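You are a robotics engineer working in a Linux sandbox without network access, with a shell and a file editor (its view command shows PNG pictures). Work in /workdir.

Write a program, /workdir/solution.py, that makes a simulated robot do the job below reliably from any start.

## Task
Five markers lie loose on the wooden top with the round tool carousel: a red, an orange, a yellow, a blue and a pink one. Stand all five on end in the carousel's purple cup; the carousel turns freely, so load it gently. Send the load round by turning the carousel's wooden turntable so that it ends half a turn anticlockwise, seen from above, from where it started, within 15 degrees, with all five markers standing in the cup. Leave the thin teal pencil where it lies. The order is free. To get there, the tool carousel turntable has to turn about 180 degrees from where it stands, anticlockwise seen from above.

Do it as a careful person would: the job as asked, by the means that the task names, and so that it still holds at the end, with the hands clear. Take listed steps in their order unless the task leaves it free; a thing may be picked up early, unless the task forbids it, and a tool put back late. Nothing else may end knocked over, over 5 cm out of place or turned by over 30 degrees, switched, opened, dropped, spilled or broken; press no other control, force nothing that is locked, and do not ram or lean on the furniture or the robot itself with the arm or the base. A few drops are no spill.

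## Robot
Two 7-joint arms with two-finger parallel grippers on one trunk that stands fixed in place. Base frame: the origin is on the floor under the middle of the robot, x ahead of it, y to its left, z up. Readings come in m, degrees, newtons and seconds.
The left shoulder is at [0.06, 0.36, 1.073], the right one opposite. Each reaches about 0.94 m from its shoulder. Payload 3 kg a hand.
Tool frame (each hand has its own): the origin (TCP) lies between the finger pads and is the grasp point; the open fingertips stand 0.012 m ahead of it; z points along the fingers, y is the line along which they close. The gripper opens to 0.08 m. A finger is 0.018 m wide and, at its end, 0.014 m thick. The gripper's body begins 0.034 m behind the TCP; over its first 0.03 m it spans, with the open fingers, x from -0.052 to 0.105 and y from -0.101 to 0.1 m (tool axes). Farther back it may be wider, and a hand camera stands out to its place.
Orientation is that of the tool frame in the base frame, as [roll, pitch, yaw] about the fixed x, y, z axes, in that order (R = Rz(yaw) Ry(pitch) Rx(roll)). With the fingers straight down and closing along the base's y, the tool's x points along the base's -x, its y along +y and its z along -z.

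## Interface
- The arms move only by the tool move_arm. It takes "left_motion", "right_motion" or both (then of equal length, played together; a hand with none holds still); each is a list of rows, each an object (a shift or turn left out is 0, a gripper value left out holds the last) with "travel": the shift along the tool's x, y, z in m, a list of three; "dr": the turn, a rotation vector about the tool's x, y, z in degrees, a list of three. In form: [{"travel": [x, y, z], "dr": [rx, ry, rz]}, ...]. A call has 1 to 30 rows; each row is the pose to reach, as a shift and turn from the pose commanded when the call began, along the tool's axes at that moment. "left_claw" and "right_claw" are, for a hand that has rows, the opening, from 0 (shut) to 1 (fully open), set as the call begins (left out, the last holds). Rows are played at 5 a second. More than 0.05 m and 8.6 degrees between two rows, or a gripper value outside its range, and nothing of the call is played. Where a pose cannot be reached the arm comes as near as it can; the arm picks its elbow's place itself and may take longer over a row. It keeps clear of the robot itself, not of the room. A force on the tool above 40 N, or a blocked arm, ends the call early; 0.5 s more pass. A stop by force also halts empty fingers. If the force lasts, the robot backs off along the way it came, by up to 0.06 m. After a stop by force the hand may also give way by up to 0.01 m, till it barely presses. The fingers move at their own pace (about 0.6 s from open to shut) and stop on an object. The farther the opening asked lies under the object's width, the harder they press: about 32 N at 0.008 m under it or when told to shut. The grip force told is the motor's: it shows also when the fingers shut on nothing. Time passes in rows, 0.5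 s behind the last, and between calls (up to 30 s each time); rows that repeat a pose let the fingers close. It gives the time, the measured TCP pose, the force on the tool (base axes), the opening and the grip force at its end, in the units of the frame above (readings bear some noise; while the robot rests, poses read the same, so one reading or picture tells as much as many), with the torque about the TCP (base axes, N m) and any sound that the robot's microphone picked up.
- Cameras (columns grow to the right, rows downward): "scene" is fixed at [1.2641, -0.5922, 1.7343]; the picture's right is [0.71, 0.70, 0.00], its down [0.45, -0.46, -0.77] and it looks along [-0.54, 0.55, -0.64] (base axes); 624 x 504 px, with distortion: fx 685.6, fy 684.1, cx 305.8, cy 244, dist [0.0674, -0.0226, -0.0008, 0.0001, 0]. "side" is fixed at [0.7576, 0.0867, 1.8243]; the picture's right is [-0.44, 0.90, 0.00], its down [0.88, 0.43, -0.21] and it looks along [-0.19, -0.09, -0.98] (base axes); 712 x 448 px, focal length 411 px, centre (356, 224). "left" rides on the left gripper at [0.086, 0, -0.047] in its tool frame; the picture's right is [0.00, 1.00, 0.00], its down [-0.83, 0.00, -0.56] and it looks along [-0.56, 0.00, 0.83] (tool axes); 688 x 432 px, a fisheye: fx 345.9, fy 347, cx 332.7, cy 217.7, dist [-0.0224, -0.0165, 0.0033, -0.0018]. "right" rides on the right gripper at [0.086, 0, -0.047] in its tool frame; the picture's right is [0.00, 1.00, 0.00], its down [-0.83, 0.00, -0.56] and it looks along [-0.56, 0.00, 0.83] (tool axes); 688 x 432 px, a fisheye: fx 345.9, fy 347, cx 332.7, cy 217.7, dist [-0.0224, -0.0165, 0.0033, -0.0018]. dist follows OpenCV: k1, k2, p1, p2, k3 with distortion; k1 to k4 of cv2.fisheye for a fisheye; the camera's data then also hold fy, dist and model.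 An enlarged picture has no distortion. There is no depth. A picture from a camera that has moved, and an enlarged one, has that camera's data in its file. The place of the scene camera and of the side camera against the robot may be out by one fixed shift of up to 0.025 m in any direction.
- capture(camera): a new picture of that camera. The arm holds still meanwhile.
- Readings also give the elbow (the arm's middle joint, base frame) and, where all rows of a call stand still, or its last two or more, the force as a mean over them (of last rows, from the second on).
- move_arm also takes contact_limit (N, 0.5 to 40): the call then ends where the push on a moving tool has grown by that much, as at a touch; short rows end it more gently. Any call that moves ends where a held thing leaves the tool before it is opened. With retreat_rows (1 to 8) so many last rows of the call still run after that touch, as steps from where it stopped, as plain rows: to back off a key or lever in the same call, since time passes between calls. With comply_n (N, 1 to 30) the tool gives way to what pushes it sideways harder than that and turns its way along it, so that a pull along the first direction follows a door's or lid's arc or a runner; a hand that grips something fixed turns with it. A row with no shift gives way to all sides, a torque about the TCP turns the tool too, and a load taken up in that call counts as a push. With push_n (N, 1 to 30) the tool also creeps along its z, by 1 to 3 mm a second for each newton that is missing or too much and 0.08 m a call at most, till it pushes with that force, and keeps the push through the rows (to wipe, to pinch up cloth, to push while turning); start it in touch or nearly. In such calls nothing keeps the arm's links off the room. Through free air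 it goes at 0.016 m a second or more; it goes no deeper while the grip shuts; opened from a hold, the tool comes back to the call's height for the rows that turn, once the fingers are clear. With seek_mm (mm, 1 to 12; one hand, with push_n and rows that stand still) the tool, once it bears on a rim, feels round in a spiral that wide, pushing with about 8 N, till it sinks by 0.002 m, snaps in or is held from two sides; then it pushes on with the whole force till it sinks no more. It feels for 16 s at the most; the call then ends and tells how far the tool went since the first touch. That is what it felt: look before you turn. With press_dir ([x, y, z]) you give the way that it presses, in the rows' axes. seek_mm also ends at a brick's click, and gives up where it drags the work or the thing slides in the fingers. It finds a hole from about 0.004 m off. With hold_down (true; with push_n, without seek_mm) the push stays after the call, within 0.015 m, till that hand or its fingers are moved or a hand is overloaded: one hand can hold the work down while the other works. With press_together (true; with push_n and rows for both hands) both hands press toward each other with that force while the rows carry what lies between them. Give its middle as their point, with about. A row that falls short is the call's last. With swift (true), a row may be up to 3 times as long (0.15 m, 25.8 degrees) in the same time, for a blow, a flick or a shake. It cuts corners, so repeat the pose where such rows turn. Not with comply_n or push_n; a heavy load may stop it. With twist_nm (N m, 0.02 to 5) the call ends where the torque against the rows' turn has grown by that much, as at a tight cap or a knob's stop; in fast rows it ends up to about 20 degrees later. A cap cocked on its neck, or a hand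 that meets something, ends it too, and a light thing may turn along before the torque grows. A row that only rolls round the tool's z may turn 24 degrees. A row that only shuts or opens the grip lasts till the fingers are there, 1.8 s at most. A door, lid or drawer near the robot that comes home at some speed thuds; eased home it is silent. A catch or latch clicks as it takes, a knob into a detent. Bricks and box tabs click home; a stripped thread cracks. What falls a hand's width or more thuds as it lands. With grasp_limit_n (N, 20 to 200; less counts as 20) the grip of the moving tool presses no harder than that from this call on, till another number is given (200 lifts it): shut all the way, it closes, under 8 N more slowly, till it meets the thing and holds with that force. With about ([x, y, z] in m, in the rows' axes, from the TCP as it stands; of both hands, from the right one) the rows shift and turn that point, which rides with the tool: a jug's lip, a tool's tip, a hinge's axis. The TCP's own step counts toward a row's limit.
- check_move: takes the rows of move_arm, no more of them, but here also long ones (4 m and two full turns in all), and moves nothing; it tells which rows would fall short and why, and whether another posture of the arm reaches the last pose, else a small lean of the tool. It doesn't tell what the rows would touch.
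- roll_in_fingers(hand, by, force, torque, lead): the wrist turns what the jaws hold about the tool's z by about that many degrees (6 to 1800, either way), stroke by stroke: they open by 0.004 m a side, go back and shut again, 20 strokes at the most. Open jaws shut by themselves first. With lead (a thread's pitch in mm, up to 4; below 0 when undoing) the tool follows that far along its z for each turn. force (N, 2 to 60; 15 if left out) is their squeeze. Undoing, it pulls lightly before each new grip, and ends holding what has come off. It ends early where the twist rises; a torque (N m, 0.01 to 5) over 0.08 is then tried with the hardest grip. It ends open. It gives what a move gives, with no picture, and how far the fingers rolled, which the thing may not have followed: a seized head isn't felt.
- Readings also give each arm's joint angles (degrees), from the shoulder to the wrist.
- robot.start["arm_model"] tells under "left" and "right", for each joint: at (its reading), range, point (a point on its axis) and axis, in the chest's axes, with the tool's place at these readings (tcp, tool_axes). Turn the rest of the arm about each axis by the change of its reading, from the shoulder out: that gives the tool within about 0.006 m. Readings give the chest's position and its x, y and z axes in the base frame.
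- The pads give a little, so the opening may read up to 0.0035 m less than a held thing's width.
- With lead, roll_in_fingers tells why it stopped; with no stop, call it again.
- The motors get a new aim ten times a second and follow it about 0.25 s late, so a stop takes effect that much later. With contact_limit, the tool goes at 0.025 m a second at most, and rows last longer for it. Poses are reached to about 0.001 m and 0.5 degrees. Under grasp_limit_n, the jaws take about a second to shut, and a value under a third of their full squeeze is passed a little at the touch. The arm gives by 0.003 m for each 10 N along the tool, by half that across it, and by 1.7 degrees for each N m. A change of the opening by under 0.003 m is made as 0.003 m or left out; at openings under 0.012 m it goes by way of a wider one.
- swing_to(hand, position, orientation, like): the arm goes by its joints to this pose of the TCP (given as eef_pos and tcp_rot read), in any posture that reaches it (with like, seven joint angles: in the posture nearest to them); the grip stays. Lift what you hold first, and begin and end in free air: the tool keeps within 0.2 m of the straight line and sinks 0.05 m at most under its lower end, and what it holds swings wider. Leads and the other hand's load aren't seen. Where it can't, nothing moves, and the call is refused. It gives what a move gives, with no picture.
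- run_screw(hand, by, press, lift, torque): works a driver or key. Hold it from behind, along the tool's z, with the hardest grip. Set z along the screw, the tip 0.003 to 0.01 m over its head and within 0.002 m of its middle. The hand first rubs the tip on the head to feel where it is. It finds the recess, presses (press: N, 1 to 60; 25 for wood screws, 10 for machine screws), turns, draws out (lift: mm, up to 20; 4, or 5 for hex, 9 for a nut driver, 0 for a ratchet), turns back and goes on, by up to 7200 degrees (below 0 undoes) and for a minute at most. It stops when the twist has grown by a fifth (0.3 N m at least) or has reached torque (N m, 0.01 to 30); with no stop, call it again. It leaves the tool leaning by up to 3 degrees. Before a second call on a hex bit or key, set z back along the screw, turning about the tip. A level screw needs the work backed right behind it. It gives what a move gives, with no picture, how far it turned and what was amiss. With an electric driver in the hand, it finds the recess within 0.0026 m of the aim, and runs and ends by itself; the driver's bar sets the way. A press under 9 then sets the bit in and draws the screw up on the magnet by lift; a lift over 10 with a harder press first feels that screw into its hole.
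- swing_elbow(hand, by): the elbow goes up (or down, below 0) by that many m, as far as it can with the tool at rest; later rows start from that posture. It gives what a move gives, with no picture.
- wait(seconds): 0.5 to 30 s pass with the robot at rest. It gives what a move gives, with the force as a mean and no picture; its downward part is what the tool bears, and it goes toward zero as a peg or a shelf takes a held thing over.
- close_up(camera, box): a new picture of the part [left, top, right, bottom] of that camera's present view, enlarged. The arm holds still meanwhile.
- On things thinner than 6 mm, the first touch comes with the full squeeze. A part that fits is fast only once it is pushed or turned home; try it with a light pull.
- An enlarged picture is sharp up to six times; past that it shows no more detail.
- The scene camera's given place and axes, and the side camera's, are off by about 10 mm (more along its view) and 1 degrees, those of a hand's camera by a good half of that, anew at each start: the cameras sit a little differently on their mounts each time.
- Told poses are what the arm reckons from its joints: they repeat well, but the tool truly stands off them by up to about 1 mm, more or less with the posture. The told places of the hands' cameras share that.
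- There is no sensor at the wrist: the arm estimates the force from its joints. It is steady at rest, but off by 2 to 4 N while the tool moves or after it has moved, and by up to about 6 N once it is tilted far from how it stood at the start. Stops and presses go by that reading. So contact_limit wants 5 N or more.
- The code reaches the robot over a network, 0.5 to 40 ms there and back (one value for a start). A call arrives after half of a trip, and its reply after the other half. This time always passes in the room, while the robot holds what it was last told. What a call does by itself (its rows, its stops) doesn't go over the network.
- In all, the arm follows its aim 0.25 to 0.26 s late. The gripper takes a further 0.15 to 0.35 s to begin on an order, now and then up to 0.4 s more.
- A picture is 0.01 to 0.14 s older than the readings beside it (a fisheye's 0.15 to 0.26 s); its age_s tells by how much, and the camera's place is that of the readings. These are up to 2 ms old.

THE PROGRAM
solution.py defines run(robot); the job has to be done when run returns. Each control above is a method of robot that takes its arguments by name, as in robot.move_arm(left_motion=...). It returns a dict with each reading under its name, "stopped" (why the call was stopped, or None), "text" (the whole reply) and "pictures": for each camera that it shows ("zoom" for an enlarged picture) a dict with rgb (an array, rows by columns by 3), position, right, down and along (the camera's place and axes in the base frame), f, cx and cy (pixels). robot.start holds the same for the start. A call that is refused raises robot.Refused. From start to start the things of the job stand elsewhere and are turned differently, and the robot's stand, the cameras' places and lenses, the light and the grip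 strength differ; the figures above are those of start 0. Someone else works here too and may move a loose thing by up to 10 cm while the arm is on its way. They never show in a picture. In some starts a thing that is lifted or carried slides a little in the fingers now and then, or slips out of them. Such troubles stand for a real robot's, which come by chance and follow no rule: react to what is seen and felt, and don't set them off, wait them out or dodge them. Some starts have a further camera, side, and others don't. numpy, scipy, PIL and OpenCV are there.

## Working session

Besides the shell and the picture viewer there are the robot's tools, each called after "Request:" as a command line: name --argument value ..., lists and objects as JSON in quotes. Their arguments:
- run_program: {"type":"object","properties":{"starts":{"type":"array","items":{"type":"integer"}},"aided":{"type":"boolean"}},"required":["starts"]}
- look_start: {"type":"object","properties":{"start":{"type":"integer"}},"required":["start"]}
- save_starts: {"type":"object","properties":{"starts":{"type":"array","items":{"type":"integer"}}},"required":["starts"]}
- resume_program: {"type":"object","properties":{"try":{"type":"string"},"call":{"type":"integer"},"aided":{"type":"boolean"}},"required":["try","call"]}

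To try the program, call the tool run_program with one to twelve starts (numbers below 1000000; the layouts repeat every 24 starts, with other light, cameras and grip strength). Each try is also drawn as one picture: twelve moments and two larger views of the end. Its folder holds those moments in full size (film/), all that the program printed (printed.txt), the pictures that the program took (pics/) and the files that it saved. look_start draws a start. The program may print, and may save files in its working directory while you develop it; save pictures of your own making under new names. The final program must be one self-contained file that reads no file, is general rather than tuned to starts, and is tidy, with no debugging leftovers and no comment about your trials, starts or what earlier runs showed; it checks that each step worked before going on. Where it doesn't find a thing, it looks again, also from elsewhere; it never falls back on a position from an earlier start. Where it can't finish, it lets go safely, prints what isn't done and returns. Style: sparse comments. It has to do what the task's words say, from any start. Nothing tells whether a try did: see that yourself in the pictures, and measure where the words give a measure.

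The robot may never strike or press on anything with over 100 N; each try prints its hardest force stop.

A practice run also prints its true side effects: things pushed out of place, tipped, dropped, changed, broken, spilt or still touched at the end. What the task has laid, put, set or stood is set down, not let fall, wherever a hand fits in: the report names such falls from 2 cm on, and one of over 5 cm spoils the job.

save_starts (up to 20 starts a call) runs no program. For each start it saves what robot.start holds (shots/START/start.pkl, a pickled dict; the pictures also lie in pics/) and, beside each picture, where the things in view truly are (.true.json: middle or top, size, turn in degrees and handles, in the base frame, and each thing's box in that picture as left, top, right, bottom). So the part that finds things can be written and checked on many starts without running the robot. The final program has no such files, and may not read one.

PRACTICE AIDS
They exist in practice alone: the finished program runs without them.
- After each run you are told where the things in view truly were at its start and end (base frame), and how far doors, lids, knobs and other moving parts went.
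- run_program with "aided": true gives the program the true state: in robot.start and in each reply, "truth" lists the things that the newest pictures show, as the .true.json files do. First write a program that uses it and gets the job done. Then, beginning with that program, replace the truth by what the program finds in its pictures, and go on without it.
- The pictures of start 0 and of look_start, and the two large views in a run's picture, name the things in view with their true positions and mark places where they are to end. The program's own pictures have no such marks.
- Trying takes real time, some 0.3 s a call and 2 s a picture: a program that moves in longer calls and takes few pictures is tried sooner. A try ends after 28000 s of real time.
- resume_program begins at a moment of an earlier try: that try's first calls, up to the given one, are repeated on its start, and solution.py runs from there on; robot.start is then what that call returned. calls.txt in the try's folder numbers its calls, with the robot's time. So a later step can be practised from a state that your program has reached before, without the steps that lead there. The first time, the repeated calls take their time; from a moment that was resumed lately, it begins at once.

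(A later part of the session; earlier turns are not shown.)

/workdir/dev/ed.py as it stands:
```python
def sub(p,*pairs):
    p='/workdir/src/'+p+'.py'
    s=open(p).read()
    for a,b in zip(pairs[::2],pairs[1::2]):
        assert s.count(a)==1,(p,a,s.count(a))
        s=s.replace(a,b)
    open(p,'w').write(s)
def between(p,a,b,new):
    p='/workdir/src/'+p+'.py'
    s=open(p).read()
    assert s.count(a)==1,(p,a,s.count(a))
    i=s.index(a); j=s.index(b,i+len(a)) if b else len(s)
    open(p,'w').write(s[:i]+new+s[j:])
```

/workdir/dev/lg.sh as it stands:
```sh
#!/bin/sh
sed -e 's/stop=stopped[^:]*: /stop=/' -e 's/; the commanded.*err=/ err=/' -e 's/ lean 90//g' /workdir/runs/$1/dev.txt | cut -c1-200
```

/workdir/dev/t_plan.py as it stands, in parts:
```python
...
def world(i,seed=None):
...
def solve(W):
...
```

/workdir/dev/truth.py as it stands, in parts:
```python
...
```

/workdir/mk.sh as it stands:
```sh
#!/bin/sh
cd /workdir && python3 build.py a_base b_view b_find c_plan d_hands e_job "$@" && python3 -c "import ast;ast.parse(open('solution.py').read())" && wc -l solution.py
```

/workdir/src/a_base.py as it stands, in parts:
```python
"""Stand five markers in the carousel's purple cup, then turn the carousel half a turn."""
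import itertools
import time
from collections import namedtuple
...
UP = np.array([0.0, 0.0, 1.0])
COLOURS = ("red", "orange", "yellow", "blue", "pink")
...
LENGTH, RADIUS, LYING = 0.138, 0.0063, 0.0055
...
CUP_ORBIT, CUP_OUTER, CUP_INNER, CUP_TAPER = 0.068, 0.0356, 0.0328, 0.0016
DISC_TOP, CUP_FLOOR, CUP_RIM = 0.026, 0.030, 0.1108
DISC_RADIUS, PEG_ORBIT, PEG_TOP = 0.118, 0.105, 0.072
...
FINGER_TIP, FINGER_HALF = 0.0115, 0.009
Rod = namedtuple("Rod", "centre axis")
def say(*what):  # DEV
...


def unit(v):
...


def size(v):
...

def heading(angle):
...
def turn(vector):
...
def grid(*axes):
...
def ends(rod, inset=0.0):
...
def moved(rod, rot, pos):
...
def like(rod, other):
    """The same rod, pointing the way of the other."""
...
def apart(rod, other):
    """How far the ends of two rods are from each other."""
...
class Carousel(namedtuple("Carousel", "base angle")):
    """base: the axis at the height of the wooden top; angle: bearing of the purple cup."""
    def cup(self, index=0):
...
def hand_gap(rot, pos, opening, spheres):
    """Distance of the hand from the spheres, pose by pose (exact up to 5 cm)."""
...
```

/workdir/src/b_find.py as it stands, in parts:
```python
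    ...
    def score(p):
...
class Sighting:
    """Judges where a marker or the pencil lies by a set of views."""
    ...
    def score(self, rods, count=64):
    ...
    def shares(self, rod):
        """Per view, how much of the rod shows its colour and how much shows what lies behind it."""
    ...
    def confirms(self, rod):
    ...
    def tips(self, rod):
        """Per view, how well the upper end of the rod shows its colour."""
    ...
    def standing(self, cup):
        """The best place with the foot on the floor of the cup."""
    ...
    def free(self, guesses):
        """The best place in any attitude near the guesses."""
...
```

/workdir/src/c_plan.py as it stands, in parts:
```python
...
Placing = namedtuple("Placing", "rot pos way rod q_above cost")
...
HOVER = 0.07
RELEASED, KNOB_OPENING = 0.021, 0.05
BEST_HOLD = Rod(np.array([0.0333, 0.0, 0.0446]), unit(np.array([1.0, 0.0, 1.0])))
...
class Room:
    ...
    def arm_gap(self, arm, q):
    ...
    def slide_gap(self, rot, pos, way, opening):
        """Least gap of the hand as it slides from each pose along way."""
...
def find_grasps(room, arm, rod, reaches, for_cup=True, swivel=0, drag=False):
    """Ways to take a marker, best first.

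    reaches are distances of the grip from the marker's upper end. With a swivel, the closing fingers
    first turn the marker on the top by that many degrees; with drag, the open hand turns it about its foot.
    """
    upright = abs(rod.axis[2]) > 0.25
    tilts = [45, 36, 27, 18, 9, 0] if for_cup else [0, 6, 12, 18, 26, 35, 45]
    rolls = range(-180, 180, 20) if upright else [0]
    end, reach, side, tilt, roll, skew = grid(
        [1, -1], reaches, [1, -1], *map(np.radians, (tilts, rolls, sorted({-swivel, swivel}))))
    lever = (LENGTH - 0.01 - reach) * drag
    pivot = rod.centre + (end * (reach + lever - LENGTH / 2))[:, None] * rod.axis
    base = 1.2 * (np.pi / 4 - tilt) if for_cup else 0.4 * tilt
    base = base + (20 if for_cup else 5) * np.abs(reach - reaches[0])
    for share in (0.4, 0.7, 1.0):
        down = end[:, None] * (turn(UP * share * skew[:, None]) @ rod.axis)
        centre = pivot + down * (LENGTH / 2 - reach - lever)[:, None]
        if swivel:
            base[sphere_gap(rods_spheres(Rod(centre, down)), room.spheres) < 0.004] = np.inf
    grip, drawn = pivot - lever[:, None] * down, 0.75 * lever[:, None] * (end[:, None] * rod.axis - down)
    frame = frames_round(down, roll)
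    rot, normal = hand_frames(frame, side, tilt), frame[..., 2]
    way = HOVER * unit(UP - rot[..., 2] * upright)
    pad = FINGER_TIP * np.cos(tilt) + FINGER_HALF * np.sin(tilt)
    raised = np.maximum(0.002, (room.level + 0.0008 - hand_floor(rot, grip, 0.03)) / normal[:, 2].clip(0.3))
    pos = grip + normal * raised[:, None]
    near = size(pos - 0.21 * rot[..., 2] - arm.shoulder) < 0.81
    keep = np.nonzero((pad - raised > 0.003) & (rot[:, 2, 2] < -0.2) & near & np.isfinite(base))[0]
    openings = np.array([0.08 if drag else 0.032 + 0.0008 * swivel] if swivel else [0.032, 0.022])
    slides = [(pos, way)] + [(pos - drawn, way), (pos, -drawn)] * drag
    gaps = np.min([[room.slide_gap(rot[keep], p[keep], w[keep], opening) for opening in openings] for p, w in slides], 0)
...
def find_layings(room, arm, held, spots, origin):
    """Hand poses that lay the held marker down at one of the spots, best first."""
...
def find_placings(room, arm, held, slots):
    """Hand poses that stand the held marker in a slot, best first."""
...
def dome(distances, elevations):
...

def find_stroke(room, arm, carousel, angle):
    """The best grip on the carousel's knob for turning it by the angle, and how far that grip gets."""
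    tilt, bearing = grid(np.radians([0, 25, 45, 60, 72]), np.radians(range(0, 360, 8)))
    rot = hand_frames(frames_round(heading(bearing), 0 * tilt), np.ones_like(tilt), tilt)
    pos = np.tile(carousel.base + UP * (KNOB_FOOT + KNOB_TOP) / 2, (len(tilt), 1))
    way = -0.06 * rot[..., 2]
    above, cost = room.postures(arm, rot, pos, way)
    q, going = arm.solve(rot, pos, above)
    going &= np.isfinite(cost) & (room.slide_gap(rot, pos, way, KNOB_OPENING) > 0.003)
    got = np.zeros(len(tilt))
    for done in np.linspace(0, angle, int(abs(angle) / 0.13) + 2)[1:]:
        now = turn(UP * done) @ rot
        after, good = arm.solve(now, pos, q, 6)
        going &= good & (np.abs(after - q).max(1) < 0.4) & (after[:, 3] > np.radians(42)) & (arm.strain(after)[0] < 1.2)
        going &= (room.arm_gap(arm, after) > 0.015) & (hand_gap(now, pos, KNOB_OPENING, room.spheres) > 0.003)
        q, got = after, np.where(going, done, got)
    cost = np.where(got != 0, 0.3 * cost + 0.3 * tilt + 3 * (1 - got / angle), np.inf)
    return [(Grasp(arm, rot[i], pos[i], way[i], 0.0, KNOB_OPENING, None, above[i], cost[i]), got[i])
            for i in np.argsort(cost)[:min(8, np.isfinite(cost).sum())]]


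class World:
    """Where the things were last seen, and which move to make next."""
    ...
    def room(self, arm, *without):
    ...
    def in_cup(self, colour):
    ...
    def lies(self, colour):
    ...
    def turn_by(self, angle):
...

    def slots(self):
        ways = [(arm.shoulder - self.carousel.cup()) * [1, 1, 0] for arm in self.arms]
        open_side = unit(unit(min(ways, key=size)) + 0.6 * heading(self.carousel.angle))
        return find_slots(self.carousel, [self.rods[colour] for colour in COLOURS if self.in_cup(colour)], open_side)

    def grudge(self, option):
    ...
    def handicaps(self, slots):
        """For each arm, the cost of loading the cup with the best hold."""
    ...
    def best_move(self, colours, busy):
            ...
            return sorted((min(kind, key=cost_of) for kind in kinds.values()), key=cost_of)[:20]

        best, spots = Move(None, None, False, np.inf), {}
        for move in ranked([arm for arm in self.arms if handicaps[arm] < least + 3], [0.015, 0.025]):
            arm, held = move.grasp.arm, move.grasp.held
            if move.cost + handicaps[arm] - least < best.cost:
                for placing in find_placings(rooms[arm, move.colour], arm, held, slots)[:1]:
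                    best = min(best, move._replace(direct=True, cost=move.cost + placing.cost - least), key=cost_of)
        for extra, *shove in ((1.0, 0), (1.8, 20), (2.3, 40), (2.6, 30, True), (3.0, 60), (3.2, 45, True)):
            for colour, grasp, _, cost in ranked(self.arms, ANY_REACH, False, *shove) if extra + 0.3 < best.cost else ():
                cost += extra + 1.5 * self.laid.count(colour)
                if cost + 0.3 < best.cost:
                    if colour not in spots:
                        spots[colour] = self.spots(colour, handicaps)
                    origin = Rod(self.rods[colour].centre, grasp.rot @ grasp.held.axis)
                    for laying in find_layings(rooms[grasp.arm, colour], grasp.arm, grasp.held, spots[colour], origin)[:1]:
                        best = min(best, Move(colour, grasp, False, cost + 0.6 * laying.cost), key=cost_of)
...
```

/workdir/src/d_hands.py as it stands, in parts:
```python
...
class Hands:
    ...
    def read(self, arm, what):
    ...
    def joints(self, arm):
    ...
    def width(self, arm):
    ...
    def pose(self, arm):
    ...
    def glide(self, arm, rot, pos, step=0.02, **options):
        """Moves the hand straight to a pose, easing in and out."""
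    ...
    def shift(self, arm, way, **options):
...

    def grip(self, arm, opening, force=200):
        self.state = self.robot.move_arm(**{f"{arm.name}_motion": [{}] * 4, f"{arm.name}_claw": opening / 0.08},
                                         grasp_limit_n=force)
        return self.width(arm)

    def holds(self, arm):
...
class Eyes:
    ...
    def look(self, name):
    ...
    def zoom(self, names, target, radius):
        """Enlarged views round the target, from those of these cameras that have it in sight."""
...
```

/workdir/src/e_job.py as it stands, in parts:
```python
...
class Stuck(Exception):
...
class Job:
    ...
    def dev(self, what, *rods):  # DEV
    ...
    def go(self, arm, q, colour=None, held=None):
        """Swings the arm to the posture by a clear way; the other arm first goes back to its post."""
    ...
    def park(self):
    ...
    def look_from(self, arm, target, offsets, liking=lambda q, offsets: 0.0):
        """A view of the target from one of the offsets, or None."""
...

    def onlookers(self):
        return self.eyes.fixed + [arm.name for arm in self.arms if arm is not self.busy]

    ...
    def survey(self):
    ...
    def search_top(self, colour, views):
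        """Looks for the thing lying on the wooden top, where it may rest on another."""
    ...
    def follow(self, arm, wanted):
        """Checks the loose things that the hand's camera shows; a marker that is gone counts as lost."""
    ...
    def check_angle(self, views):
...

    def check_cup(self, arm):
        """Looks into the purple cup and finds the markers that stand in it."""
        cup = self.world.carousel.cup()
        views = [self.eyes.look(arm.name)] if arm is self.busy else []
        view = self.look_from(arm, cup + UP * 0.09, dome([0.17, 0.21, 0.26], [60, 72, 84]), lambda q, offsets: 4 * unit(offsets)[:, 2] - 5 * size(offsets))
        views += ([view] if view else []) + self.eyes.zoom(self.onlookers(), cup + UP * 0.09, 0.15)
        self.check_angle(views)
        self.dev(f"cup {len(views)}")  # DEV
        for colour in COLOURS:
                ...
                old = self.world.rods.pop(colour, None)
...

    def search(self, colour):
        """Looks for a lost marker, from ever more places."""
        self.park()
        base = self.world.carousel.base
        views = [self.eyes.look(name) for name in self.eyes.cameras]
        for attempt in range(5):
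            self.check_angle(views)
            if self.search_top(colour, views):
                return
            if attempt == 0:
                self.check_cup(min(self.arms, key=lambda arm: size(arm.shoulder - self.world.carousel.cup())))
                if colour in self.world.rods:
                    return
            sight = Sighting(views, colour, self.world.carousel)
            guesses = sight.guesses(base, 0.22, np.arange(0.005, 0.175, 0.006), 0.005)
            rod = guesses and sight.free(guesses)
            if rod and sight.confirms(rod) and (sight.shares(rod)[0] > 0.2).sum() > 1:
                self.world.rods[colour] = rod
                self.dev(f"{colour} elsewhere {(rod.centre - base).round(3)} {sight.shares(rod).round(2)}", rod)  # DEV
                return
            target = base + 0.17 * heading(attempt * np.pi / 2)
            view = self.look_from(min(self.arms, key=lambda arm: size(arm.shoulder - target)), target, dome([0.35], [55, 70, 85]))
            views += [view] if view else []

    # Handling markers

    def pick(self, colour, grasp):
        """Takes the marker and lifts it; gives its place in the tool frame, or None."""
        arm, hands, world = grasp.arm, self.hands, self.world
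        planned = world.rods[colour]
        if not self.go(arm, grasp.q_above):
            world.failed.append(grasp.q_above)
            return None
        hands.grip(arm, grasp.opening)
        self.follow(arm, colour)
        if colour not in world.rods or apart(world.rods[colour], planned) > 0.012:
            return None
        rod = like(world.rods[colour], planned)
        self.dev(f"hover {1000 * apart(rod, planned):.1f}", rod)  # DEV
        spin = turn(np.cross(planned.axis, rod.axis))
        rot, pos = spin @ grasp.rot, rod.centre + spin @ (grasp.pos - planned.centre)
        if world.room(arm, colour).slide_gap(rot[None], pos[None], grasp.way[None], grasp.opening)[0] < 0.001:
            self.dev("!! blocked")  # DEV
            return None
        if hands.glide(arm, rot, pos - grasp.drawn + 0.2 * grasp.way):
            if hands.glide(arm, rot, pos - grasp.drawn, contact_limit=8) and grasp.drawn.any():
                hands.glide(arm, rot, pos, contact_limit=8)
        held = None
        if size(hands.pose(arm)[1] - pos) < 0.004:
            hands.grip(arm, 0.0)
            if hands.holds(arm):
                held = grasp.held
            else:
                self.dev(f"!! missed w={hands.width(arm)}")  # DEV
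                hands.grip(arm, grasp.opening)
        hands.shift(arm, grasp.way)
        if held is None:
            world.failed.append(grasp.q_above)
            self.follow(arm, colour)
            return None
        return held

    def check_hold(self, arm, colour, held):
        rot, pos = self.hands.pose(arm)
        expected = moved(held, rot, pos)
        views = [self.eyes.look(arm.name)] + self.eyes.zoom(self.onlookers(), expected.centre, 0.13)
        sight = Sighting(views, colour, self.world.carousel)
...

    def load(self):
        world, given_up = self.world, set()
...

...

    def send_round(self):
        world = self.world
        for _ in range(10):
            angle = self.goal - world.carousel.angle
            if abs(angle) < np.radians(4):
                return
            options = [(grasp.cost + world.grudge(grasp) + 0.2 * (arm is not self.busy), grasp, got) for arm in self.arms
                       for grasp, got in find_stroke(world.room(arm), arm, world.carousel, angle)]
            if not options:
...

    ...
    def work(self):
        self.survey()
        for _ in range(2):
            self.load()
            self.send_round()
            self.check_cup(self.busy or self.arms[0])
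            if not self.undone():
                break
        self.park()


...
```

View /tmp/m1.png

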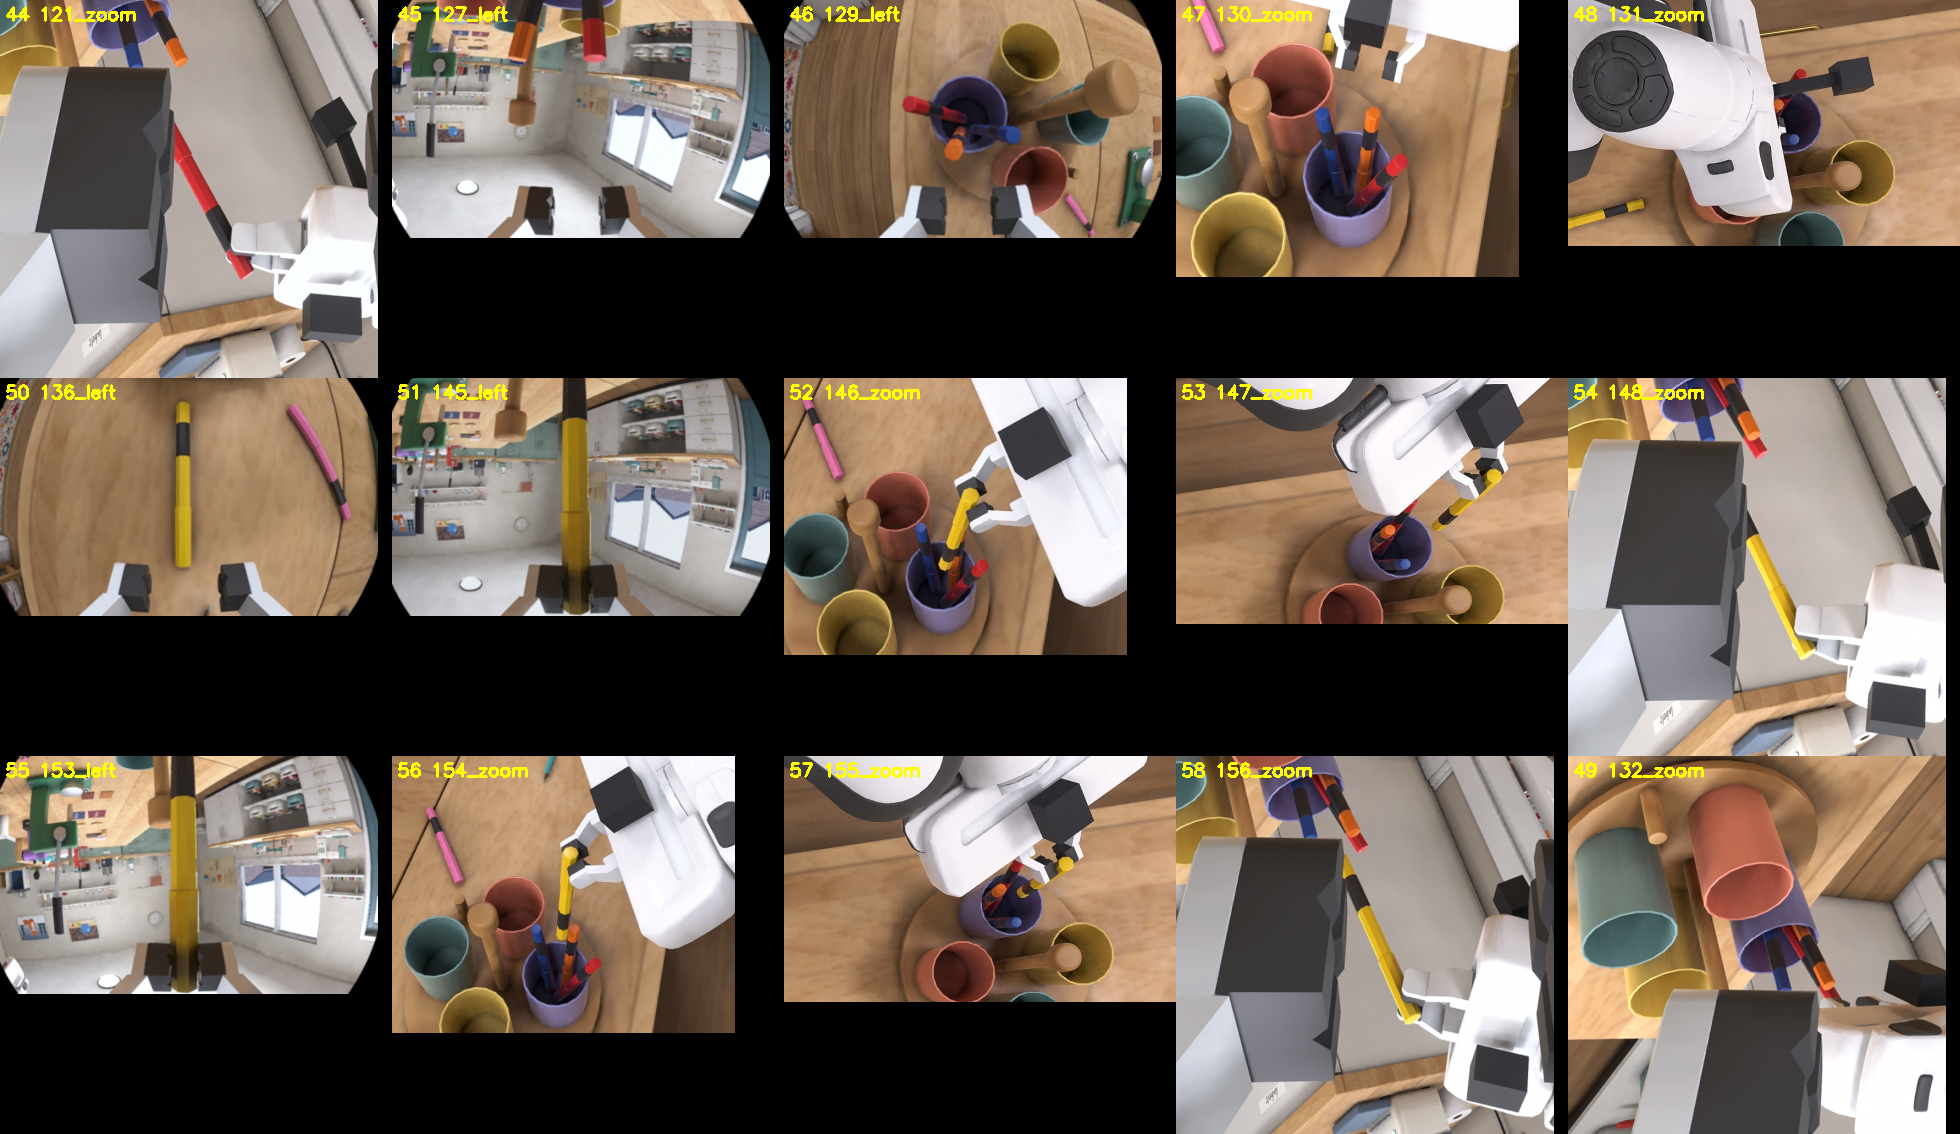

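```bash
cd /workdir; head -qn1 runs/0{09,10}*/dev.txt | cut -c1-30; dev/lg.sh 010_start22 | tail -n +8 | grep -v hover | cut -c1-150; dev/lg.sh 010_start11 | sed -n '10p;15p;21p;62,66p;80,100p' | cut -c1-150
```

```text
[0.5434 0.0084 0.8495] [0.776 
[ 0.4063 -0.0424  0.85  ] [0.7
[ 0.9005 -0.0582  0.8491] [ 0.
[0.6023 0.0074 0.8495] [0.732 
[ 0.8663 -0.0583  0.848 ] [ 0.
[ 0.596  -0.0423  0.8489] [0.7
[37 18] == red left B45 direct=True open=0.032 drag=0.00 cost=0.2 
[60 19] place 0.7 [ -5. -22. 101.] of 13 
[63 23] hold moved 1.6 [[61, 71, 25, 63], [7, 4, 5, 9]] w=0.0121  err [0, 0, -1] lean 7 err [1, 0, 0] lean 7
[78 28] cup 5 
[78 28] == yellow left B45 direct=True open=0.032 drag=0.00 cost=0.1 
[92 29] place 1.3 [ 17.  15. 101.] of 40 
[97 33] hold moved 2.4 [[53, 69, 36, 60], [11, 11, 9, 9]] w=0.0121  err [1, 0, 0] lean 7 err [2, 1, -1] lean 7
[112 38] cup 5 
[112 38] == orange left B45 direct=True open=0.032 drag=0.00 cost=0.1 
[125 39] place 1.3 [-23.  -3. 101.] of 71 
[131 43] hold moved 3.8 [[58, 74, 25, 61], [10, 5, 12, 4]] w=0.0112  err [-1, 0, -1] lean 7 err [2, 1, -1] lean 7
[131 43] place 1.3 [-23.  -3. 101.] of 70 
[147 48] cup 5 
[147 48] == blue left B36 direct=True open=0.032 drag=0.00 cost=0.1 
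[163 49] place 0.7 [ -9.  21. 101.] of 39 
[170 53] hold moved 6.9 [[47, 74, 54, 75], [7, 3, 16, 0]] w=0.0102  err [-4, 3, -1] lean 7 err [3, 0, -1] lean 7
[170 53] place 0.7 [ -9.  21. 101.] of 42 
[186 58] cup 5 
[186 58]   blue in cup True [93, 99, 99, 0, 54] moved 26  err [10, -9, -2] lean 12
[186 58] == pink right B0 direct=False open=0.032 drag=0.00 cost=1.3 
[210 60] place 0.3 [-206. -145.    5.] of 12 
[216 64] hold moved 2.9 [[49, 47, 0, 49], [0, 5, 8, 2]] w=0.0121  err [1, 1, 1] err [1, 2, 0] lean 89
[216 64] place 0.3 [-206. -145.    5.] of 12 
[225 65] == pink left B45 direct=True open=0.032 drag=0.00 cost=0.3 
[243 67] place 2.2 [-15.  12.  98.] of 30 
   !! l t=246.0 stop=the held thing left the tool err=[-0.   0.6  0.7] 0.1 F=[0.5, 1.6, -0.3] w=0.0
[246 67] !! slipped 
[251 72] pink on top [ 0.554 -0.289  0.854] [0.65 0.09]  err [-2, -1, -2]
[251 72] == pink left B45 direct=True open=0.032 drag=0.00 cost=0.3 
[267 73] place 2.3 [-15.  12.  98.] of 31 
[273 77] hold moved 5.8 [[62, 76, 78, 78], [0, 0, 0, 0]] w=0.0116  err [0, 2, -1] lean 20 err [2, 1, 1] lean 17
[273 77] place 2.2 [-15.  12.  98.] of 33 
   !! l t=282.1 stop=the force on the tool changed by as much as was asked err=[0.5 0.9 2.1] 0.1 F=[-1.4, 1.4, 4.4] w=0.0116
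[290 82] cup 5 
[290 82]   blue in cup True [74, 99, 99, 0, 38] moved 19  err [2, -6, -2] lean 8
[290 82] == stroke right 79 of 180 z=[ 0.6  -0.37 -0.71] 
[315 83] turned 79.5 F=[-1.3, 2.2, 0.6] w=0.0275 
[319 87] angle 1.9 
[319 87] == stroke right 85 of 99 z=[ 0.66 -0.56 -0.5 ] 
[337 87] turned 84.8 F=[1.7, 1.3, 1.7] w=0.0274 
[340 91] angle 2.7 
[340 91] == stroke right 11 of 11 z=[ 0.41  0.12 -0.91] 
[356 91] turned 11.6 F=[-1.2, 1.7, -0.5] w=0.0279 
[363 100] cup 5 
[363 100]   yellow in cup True [1, 92, 92, 0, 67] moved 64  err [3, -4, -5] lean 24
[363 100]   blue in cup True [99, 99, 99, 0, 56] moved 49  err [2, -1, -3] lean 23
[64 19] place 1.1 [-14. -19. 101.] of 6 
[99 30] hover 3.0  err [0, -1, -1]
[142 40] place 2.4 [  4.  20. 100.] of 14 
   !! l t=327.9 stop=the force on the tool changed by as much as was asked err=[ 0.7  1.4 10.2] 0.8 F=[0.0, 3.6, 2.5] w=0.0118
[330 96] place 4.6 [-19.   3.  98.] of 23 
[334 100] hold moved 21.1 [[35, 74, 11, 23], [32, 5, 23, 17]] w=0.0118  err [-6, -2, -4] lean 20 err [3, 1, 1] lean 28
[334 100] place 3.7 [-14.  -4.  94.] of 21 
[351 105] angle 5.2 
[434 120] hover 3.1  err [0, -1, -1]
[440 120] place 4.5 [ -8. -21. 101.] of 39 
[444 124] hold moved 3.7 [[58, 78, 0, 14], [0, 0, 3, 0]] w=0.0118  err [0, -1, 2] lean 9 err [3, 0, 0] lean 10
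[459 129] angle 12.5 
[459 129] cup 5 
[459 129]   pink in cup True [96, 94, 99, 97, 59] moved 15  err [-1, 1, -1] lean 11
[459 129] == stroke right 66 of 162 z=[ 0.79 -0.35 -0.5 ] 
[485 130] turned 66.4 F=[-0.5, -3.0, 0.0] w=0.0278 
[488 134] angle -3.4 
[488 134] == stroke right 64 of 99 z=[ 0.79 -0.35 -0.5 ] 
[507 134] turned 63.6 F=[1.4, -1.3, 2.9] w=0.0274 
[510 138] angle -3.8 
[510 138] == stroke right 39 of 39 z=[ 0.71  0.   -0.71] 
[527 138] turned 39.5 F=[-2.7, -2.0, 0.0] w=0.0278 
[530 142] angle 1.5 
[533 147] cup 5 
```

```bash
cd /workdir/dev; export OMP_NUM_THREADS=1 OPENBLAS_NUM_THREADS=1; cat > t_pre.py <<'E'
from t_plan import *
import copy
def effort(W,angle):
    T=World(W.arms,W.posts,Carousel(W.carousel.base,W.carousel.angle+angle),W.press); out=[]
    for c in COLOURS:
        slots=T.slots()
        o=[(p.cost,a.name[0],p.rod) for a in T.arms for p in find_placings(T.room(a),a,BEST_HOLD,slots)[:1]]
        if not o: out.append('X'); break
        cost,n,rod=min(o,key=lambda x:x[0]); T.rods[c]=rod; out.append(f'{n}{cost:.1f}@{np.degrees(np.arctan2(-rod.axis[1],-rod.axis[0]))%360:.0f}')
    return out
for i in map(int,sys.argv[1:]):
    W=world(i)
    for a in (0,45,70,90,110,135,180):
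        t=time.time(); print(i,W.carousel.base[:2],a,*effort(W,np.radians(a)),f'{time.time()-t:.1f}s',flush=True)
E
python3 t_pre.py 11 3 > /tmp/o0 & python3 t_pre.py 22 8; wait; cat /tmp/o0
```

```text
22 [ 0.865 -0.058] 0 l0.7@258 l1.2@42 l1.2@186 l0.9@114 l3.5@149 3.2s
22 [ 0.865 -0.058] 45 l0.2@7 r0.5@295 l0.6@79 l0.6@223 l0.1@151 2.5s
22 [ 0.865 -0.058] 70 r0.1@16 r0.5@304 r0.6@88 l0.5@232 l0.1@160 2.8s
22 [ 0.865 -0.058] 90 r0.0@12 l0.6@84 r0.5@300 r0.6@156 r0.1@228 2.4s
22 [ 0.865 -0.058] 110 r0.0@24 r0.6@312 r0.6@96 r0.6@168 r0.2@278 2.1s
22 [ 0.865 -0.058] 135 r0.0@25 r0.6@97 r0.6@313 r0.6@169 r0.3@279 2.3s
22 [ 0.865 -0.058] 180 r0.4@46 r0.7@118 r0.8@326 r0.6@190 r1.8@320 2.4s
8 [ 0.406 -0.042] 0 r0.0@54 r0.7@342 r1.3@134 r0.8@206 r0.3@240 4.8s
8 [ 0.406 -0.042] 45 r0.0@67 r0.7@355 r0.9@147 r0.6@283 r1.4@181 5.4s
8 [ 0.406 -0.042] 70 r0.0@76 r0.6@4 r1.3@292 r1.2@196 r2.6@324 6.3s
8 [ 0.406 -0.042] 90 r0.0@72 r0.7@0 r1.3@216 r0.6@288 l1.3@144 3.5s
8 [ 0.406 -0.042] 110 r0.0@68 r0.6@356 l1.2@148 r0.6@284 l2.6@28 4.8s
8 [ 0.406 -0.042] 135 l0.0@285 l0.6@357 l0.8@205 l0.6@69 l1.0@175 2.6s
8 [ 0.406 -0.042] 180 l0.0@298 l0.6@10 l0.9@218 l0.7@82 r0.8@116 2.0s
11 [ 0.901 -0.058] 0 l1.1@234 l1.8@162 l2.2@93 r4.4@236 l3.5@143 2.3s
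11 [ 0.901 -0.058] 45 l0.5@31 r0.8@311 l1.0@103 r0.5@239 l0.3@205 2.2s
11 [ 0.901 -0.058] 70 r0.3@344 l0.5@56 r0.8@272 r0.5@128 r0.1@200 2.5s
11 [ 0.901 -0.058] 90 r0.2@4 l0.6@76 r0.6@292 r0.6@148 r0.1@220 2.5s
11 [ 0.901 -0.058] 110 r0.2@16 r0.6@88 r0.6@304 r0.6@160 r0.1@232 2.7s
11 [ 0.901 -0.058] 135 r0.2@33 r0.7@321 r0.6@105 r0.6@249 r0.2@177 3.3s
11 [ 0.901 -0.058] 180 r0.7@102 r1.3@296 r1.2@174 r1.2@262 r3.0@206 2.3s
3 [ 0.597 -0.042] 0 r0.0@46 r0.7@334 r0.7@126 r0.6@262 l0.6@228 2.2s
3 [ 0.597 -0.042] 45 r0.0@59 r0.7@347 r0.8@139 r0.6@275 r0.6@165 3.7s
3 [ 0.597 -0.042] 70 r0.0@60 r0.7@348 r1.3@204 r0.6@276 l1.9@124 5.1s
3 [ 0.597 -0.042] 90 l0.1@56 r0.7@344 l0.8@136 r0.6@272 l3.2@66 5.4s
3 [ 0.597 -0.042] 110 l0.1@44 r0.7@332 l0.6@116 r0.7@252 r3.4@326 5.3s
3 [ 0.597 -0.042] 135 l0.0@293 l0.6@5 l0.7@213 l0.6@77 l0.4@179 3.1s
3 [ 0.597 -0.042] 180 l0.0@306 l0.7@18 l0.7@226 l0.6@90 r0.6@124 1.9s
```

```bash
cd /workdir/dev; python3 - <<'E'
from truth import *
import cv2
for t in json.load(open('/workdir/shots/8/pics/000_scene.true.json'))['things']:
    if 'carousel' in t['name']: print(t)
im=cv2.imread('/workdir/shots/3/pics/000_scene.png')
for t in json.load(open('/workdir/shots/3/pics/000_scene.true.json'))['things']:
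    if 'carousel' in t['name'] and 'box' in t: b=t['box']; print(t['name'],b); cv2.rectangle(im,tuple(b[:2]),tuple(b[2:]),(0,255,0) if 'turn' in t['name'] else (255,0,0),1)
cv2.imwrite('/tmp/m.png',cv2.resize(im[160:370,160:380],None,fx=3,fy=3,interpolation=cv2.INTER_CUBIC))
E
```

```text
{'name': 'empty carousel cup', 'top': [0.406, -0.11, 0.88], 'size': [0.046, 0.046], 'yaw': 0.0}
{'name': 'tool carousel turntable', 'centre': [0.407, -0.041, 0.892], 'handles': [[0.481, 0.033, 0.91]], 'moves': 'turns', 'axis': [0.0, 0.0, 1.0], 'pivot': [0.406, -0.042, 0.87], 'now': 0.0, 'shut_open': [0.0, 360.0], 'box': [176, 164, 313, 318]}
tool carousel turntable [201, 187, 335, 334]
```

View /tmp/m.png

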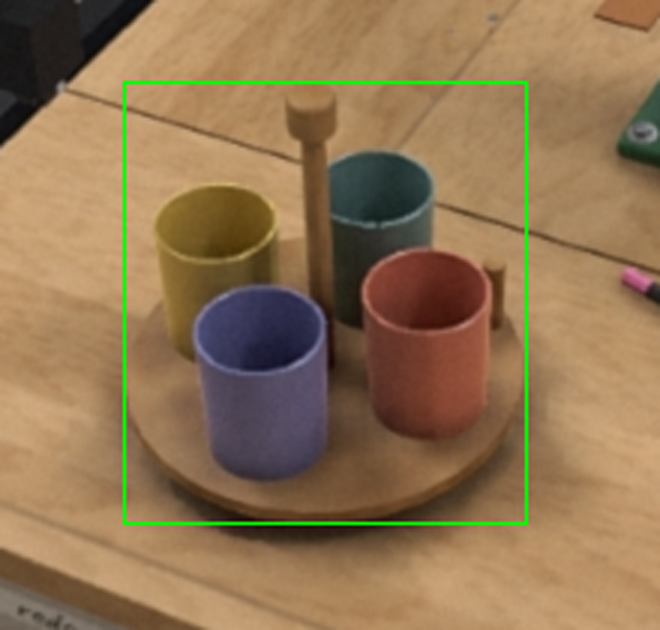

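```bash
cd /workdir/dev; export OMP_NUM_THREADS=1 OPENBLAS_NUM_THREADS=1; python3 - <<'E'
from ed import *
sub('a_base','DISC_TOP, CUP_FLOOR, CUP_RIM = 0.026, 0.030, 0.1108','DISC_TOP, CUP_FLOOR, CUP_RIM = 0.0252, 0.030, 0.110')
sub('c_plan','tilts = [45, 36, 27, 18, 9, 0] if for_cup else [0, 6, 12, 18, 26, 35, 45]','tilts = [54, 45, 36, 27, 18, 9, 0] if for_cup else [0, 6, 12, 18, 26, 35, 45, 54, 62]',
'base = 1.2 * (np.pi / 4 - tilt) if for_cup','base = 1.2 * np.abs(np.pi / 4 - tilt) if for_cup',
'''    for share in (0.4, 0.7, 1.0):
''','''    touch = np.abs(np.tan(skew)) * (RADIUS + FINGER_HALF * np.abs(np.sin(skew)))
    base[np.minimum(reach, LENGTH - reach) < touch + 0.008] = np.inf  # a skewed finger would miss the marker
    for share in (0.4, 0.7, 1.0):
''','way = HOVER * unit(UP - rot[..., 2] * upright)','way = np.tile(UP * (0.11 if upright else HOVER), (len(rot), 1))',
'(3.2, 45, True))','(3.2, 45, True), (3.6, 60, True))',
'def find_stroke(room, arm, carousel, angle):','def find_stroke(world, arm, angle):',
'''    tilt, bearing = grid(np.radians([0, 25, 45, 60, 72]), np.radians(range(0, 360, 8)))
''','''    room, carousel = world.room(arm), world.carousel
    tilt, bearing = grid(np.radians([0, 25, 45, 60, 72]), np.radians(range(0, 360, 8)))
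''','''        now = turn(UP * done) @ rot
        after, good = arm.solve(now, pos, q, 6)
''','''        after, good = arm.solve(turn(UP * done) @ rot, pos, q, 6)
''','''        going &= (room.arm_gap(arm, after) > 0.015) & (hand_gap(now, pos, KNOB_OPENING, room.spheres) > 0.003)
''','''        going &= world.turned(done).room(arm).arm_gap(arm, after) > 0.015
''','''    def slots(self):''','''    def turned(self, angle):
        world = copy.copy(self)
        world.rods = dict(self.rods)
        world.turn_by(angle)
        return world

    def effort(self, angle):
        """How hard the empty cup would be to fill after a turn by the angle."""
        trial, total = self.turned(angle), 0.0
        trial.rods = {}
        for colour in COLOURS:
            slots = trial.slots()
            options = [p for arm in self.arms for p in find_placings(trial.room(arm), arm, BEST_HOLD, slots)]
            if not options:
                return np.inf
            best = min(options, key=cost_of)
            trial.rods[colour], total = best.rod, total + best.cost
        return total

    def slots(self):''')
sub('a_base','import itertools\n','import copy\nimport itertools\n')
sub('d_hands','''                                         grasp_limit_n=force)
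''','''                                         grasp_limit_n=force)
        if self.state["stopped"]: say("   !! grip", self.state["stopped"], self.width(arm))  # DEV
''')
between('e_job','    def check_cup(self','    def search(self','''    def see_cup(self, views):
        """Finds the markers that stand in the purple cup."""
        world = self.world
        self.check_angle(views)
        self.dev(f"cup {len(views)}")  # DEV
        for colour in COLOURS:
            if colour not in world.rods or world.in_cup(colour):
                old = world.rods.get(colour)  # DEV
                world.rods.pop(colour, None)
                self.search_cup(colour, views, 0)
                if old and (colour not in world.rods or apart(world.rods[colour], old) > 0.02): self.dev(f"  {colour} shifted {colour in world.rods and round(1000 * apart(world.rods[colour], old))}")  # DEV

    def search_cup(self, colour, views, index):
        sight = Sighting(views, colour, self.world.carousel)
        rod = sight.standing(self.world.carousel.cup(index))
        found = (sight.tips(rod) > (0.6 if index else 0.35)).sum() > 1 + (index > 0)
        if found:
            self.world.rods[colour] = rod
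        if found == bool(index): self.dev(f"!! {colour} in cup {index}: {found} {(100 * sight.tips(rod)).astype(int).tolist()}", rod)  # DEV
        return found

    def check_cup(self, arm):
        middle = self.world.carousel.cup() + UP * 0.09
        views = [self.eyes.look(arm.name)] if arm is self.busy else []
        view = self.look_from(arm, middle, dome([0.17, 0.21, 0.26], [60, 72, 84]),
                              lambda q, offsets: 4 * unit(offsets)[:, 2] - 5 * size(offsets))
        self.see_cup(views + ([view] if view else []) + self.eyes.zoom(self.onlookers(), middle, 0.15))

''')
between('e_job','    def search(self','    # Handling markers','''    def search(self, colour):
        """Looks for a lost marker, from ever more places."""
        self.park()
        world, base = self.world, self.world.carousel.base
        views = [self.eyes.look(name) for name in self.eyes.cameras]
        self.check_angle(views)
        if self.search_top(colour, views):
            return
        self.check_cup(self.nearest_arm(world.carousel.cup()))
        if colour in world.rods:
            return
        views = [self.eyes.latest[self.busy.name]] if self.busy else []
        self.park()
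        views += self.eyes.zoom(self.onlookers(), base + UP * 0.06, 0.25)
        for bearing in np.radians([0, 90, 180, 270, 0]):
            if self.search_carousel(colour, views) or self.search_top(colour, views):
                return
            target = base + 0.17 * heading(bearing)
            view = self.look_from(self.nearest_arm(target), target, dome([0.35], [55, 70, 85]))
            views += [view] if view else []

    def search_carousel(self, colour, views):
        """Looks for the marker in the other cups, and lying on the carousel or against it."""
        sight = Sighting(views, colour, self.world.carousel)
        guesses = sight.guesses(self.world.carousel.base, 0.22, np.arange(0.005, 0.175, 0.006), 0.005)
        rods = [sight.standing(self.world.carousel.cup(index)) for index in range(4)]
        rods += [sight.free(guesses)] if guesses else []
        rods = [rod for rod in rods if (sight.tips(rod) > 0.5).sum() > 1 and sight.confirms(rod)]
        if rods:
            self.world.rods[colour] = max(rods, key=sight.score)
            self.dev(f"!! {colour} elsewhere {(self.world.rods[colour].centre - self.world.carousel.base).round(3)} {[sight.score(r).round(2) for r in rods]}", self.world.rods[colour])  # DEV
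        return bool(rods)

''')
between('e_job','    def search_cup(self','    def check_cup','')
sub('e_job','''                old = world.rods.get(colour)  # DEV
                world.rods.pop(colour, None)
                self.search_cup(colour, views, 0)
''','''                old = world.rods.get(colour)  # DEV
                sight = Sighting(views, colour, world.carousel)
                world.rods[colour] = sight.standing(world.carousel.cup())
                if (sight.tips(world.rods[colour]) > 0.35).sum() < 2:
                    self.dev(f"!! {colour} not in cup {(100 * sight.tips(world.rods[colour])).astype(int).tolist()}")  # DEV
                    del world.rods[colour]
''','''    def onlookers(self):''','''    def nearest_arm(self, point):
        return min(self.arms, key=lambda arm: size(arm.shoulder - point))

    def onlookers(self):''')
between('e_job','    def pick(self','    def load(self','''    def pick(self, colour, grasp):
        """Takes the marker and lifts it; gives the placing that would put it back, or None."""
        arm, hands, world = grasp.arm, self.hands, self.world
        planned = world.rods[colour]
        if not self.go(arm, grasp.q_above):
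            world.failed.append(grasp.q_above)
            return None
        hands.grip(arm, grasp.opening)
        self.follow(arm, colour)
        if colour not in world.rods or apart(world.rods[colour], planned) > 0.012:
            return None
        rod = like(world.rods[colour], planned)
        self.dev(f"hover {1000 * apart(rod, planned):.1f}", rod)  # DEV
        spin = turn(np.cross(planned.axis, rod.axis))
        rot, pos = spin @ grasp.rot, rod.centre + spin @ (grasp.pos - planned.centre) - grasp.drawn
        if world.room(arm, colour).slide_gap(rot[None], pos[None], grasp.way[None], grasp.opening)[0] < 0.001:
            self.dev("!! blocked")  # DEV
            return None
        home = None
        if hands.lower(arm, rot, pos) < 0.003:
            if grasp.drawn.any():
                hands.shift(arm, UP * 0.001)
                hands.shift(arm, grasp.drawn, step=0.005, contact_limit=10)
            hands.grip(arm, 0.0)
            self.dev(f"grip w={hands.width(arm)} F={hands.read(arm, 'force')} z={1000 * (hands.pose(arm)[1] - pos)[2]:.1f}")  # DEV
            if hands.holds(arm):
                home = hands.pose(arm)
            else:
                self.dev(f"!! missed w={hands.width(arm)}")  # DEV
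                hands.grip(arm, grasp.opening)
        hands.shift(arm, grasp.way)
        if home and hands.holds(arm):
            return Placing(*home, grasp.way, moved(grasp.held, *home), hands.joints(arm), 9.0)
        hands.grip(arm, grasp.opening)
        world.failed.append(grasp.q_above)
        self.follow(arm, colour)
        return None

    def check_hold(self, arm, colour, held):
        """Where the marker sits in the fingers now."""
        rot, pos = self.hands.pose(arm)
        expected = moved(held, rot, pos)
        views = [self.eyes.look(arm.name)] + self.eyes.zoom(self.onlookers(), expected.centre, 0.13)
        sight = Sighting(views, colour, self.world.carousel)
        rod = sight.held(rot, pos, held)
        self.dev(f"hold moved {1000 * apart(rod, expected):.1f} {(100 * sight.shares(rod)).astype(int).tolist()} w={self.hands.width(arm)}", expected, rod)  # DEV
        if not sight.confirms(rod) or apart(rod, expected) < 0.004:
            return held
        rod = moved(rod, rot.T, -pos @ rot)
        return Rod(rod.centre * [1, 0, 1], unit(rod.axis * [1, 0, 1]))

    def set_down(self, arm, colour, held, find):
        """Carries the marker to one of the placings that find(held) offers and lets it go there.

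        Gives the hold if the marker is still in the hand, else None.
        """
        hands, world, checked = self.hands, self.world, False
        for _ in range(7):
            options = find(held) if hands.holds(arm) else []
            if not options:
                break
            now = hands.joints(arm)
            placing = min(options, key=lambda p: p.cost + world.grudge(p) + (0.6 if checked else 0.08) * size(p.q_above - now))
            upright = abs(placing.rod.axis[2]) > 0.7
            self.dev(f"place {placing.cost:.1f} {(1000 * (placing.rod.centre - world.carousel.cup())).round()} of {len(options)}")  # DEV
            if not self.go(arm, placing.q_above, colour, held):
                world.failed += [placing.q_above] * hands.holds(arm)
                continue
            if not checked or size(placing.q_above - now) > 0.5:
                checked, before = True, held
                held = self.check_hold(arm, colour, held)
                if held is not before:
                    continue
            if hands.lower(arm, placing.rot, placing.pos, 0.0 if upright else 0.015) < (0.013 if upright else 0.008):
                if not hands.holds(arm):
                    break
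                hands.grip(arm, RELEASED)
                world.rods[colour] = placing.rod
                if upright:
                    hands.shift(arm, -0.03 * placing.rot[:, 2], step=0.007)
                hands.shift(arm, UP * HOVER)
                return None
            if hands.holds(arm):
                hands.glide(arm, placing.rot, placing.pos + placing.way)
                world.failed.append(placing.q_above)
                checked = False
                if upright:
                    self.see_cup([self.eyes.look(arm.name)]
                                 + self.eyes.zoom(self.onlookers(), world.carousel.cup() + UP * 0.09, 0.15))
        if hands.holds(arm):
            return held
        self.dev("!! slipped")  # DEV
        hands.grip(arm, RELEASED)
        hands.shift(arm, UP * max(0.0, world.carousel.base[2] + 0.27 - hands.pose(arm)[1][2]), contact_limit=10)
        del world.rods[colour]
        return None

    def move_marker(self, move):
        colour, arm, world = move.colour, move.grasp.arm, self.world
        self.dev(f"== {colour} {arm.name} {'B' if move.grasp.held.axis[0] > 0 else 'A'}{np.degrees(np.arcsin(move.grasp.held.axis[2])):.0f} direct={move.direct} open={move.grasp.opening:.3f} drag={size(move.grasp.drawn):.2f} cost={move.cost:.1f}")  # DEV
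        home, held = self.pick(colour, move.grasp), move.grasp.held
        if home is None:
            return
        if move.direct:
            held = self.set_down(arm, colour, held, lambda hold: find_placings(world.room(arm, colour), arm, hold, world.slots()))
            if held is None:
                if world.in_cup(colour):
                    self.check_cup(arm)
                return
        spots = world.spots(colour, world.handicaps(world.slots()))
        world.laid.append(colour)
        if self.set_down(arm, colour, held, lambda hold: [home, *find_layings(world.room(arm, colour), arm, hold, spots, home.rod)]):
            raise Stuck(f"there is no place to put the {colour} marker down")
        if colour in world.rods:
            self.follow(arm, colour)

''')
sub('d_hands','''    def grip(self''','''    def lower(self, arm, rot, pos, freely=1.0):
        """Brings the hand down to the pose, feeling for a touch; gives how far short it ends."""
        if not freely or self.glide(arm, rot, pos + UP * 0.016):
            if not self.glide(arm, rot, pos, step=0.002 if freely else 0.01, contact_limit=8):
                short = size(self.pose(arm)[1] - pos)
                self.shift(arm, UP * 0.0005)
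                return short
        return size(self.pose(arm)[1] - pos)

    def grip(self''')
sub('d_hands','def lower(self, arm, rot, pos, freely=1.0):','def lower(self, arm, rot, pos, cramped=False):','if not freely or self','if cramped or self','step=0.002 if freely else 0.01','step=0.01 if cramped else 0.002')
sub('e_job','hands.lower(arm, placing.rot, placing.pos, 0.0 if upright else 0.015)','hands.lower(arm, placing.rot, placing.pos, upright)',
'hands.lower(arm, rot, pos) <','hands.lower(arm, rot, pos, not world.lies(colour)) <',
'''    def send_round(self):
        world = self.world
        for _ in range(10):
            angle = self.goal - world.carousel.angle
            if abs(angle) < np.radians(4):''','''    def turn_to(self, goal, tolerance):
        world = self.world
        for _ in range(10):
            angle = goal - world.carousel.angle
            if abs(angle) < np.radians(tolerance):''','find_stroke(world.room(arm), arm, world.carousel, angle)','find_stroke(world, arm, angle)',
'''        self.survey()
        for _ in range(2):
            self.load()
            self.send_round()
''','''        self.survey()
        if self.world.effort(0.0) > 5:  # part of the turn comes first where it brings the cup nearer
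            angle = min(np.radians([0, 60, 80, 100, 130]), key=lambda angle: self.world.effort(angle) + 0.5 * angle)
            self.turn_to(self.world.carousel.angle + angle, 15)
        for _ in range(2):
            self.load()
            self.turn_to(self.goal, 5)
''')
E
cd ..; ./mk.sh; cd dev; (python3 t_plan.py 3 5 9 > /tmp/o0 & python3 t_plan.py 2 4 6; wait; cat /tmp/o0)
```

```text
1635 solution.py
2 28s re:rB9 0.9/0.1@46 r2 [or:rA18DS80 0.2/1.5 r1] or:rB45 0.1/0.7@334 r2 bl:lA9 0.9/0.5@118 r5 [ye:lB45DS80 1.4/1.6 r1] ye:lA27 0.4/0.6@190 r3 pi:lA9 1.1/0.5@300 r2
4 26s re:rB18 0.8/0.0@54 r2 or:rB0 1.3/0.6@342 r2 [bl:lB6 0.2/0.5 r1] bl:rB45 0.1/0.7@126 r5 ye:rA0 1.5/0.6@198 r5 [pi:lA12 0.2/0.4 r1] pi:rB45 0.1/0.1@270 r3
6 15s re:rB27 0.4/0.0@54 r1 or:rB9 0.8/0.7@342 r1 pi:rA9 0.8/1.1@134 r3 bl:lA9 0.8/0.7@270 r3 ye:lA0 1.4/0.5@160 r3
3 24s re:rB36 0.4/0.0@46 r2 or:rA9 0.8/0.7@334 r2 [ye:rB45DS80 1.3/0.4 r1] ye:rB45 0.1/0.7@118 r5 bl:rB18 1.2/0.6@190 r5 [pi:rA18S48 0.5/0.5 r2] pi:rB45 0.1/0.1@262 r2
5 13s re:rB18 0.7/0.0@54 r2 pi:rB27 0.9/0.7@342 r2 bl:lA9 0.9/0.6@126 r5 ye:rB0 1.3/0.6@198 r2 or:rB0 1.0/0.1@270 r5
9 12s pi:rB27 0.4/0.0@54 r2 bl:rB27 0.5/0.7@342 r1 ye:rA27 0.8/1.2@134 r5 re:rB36 0.8/0.8@214 r2 or:rB36 0.2/0.5@240 r2
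```

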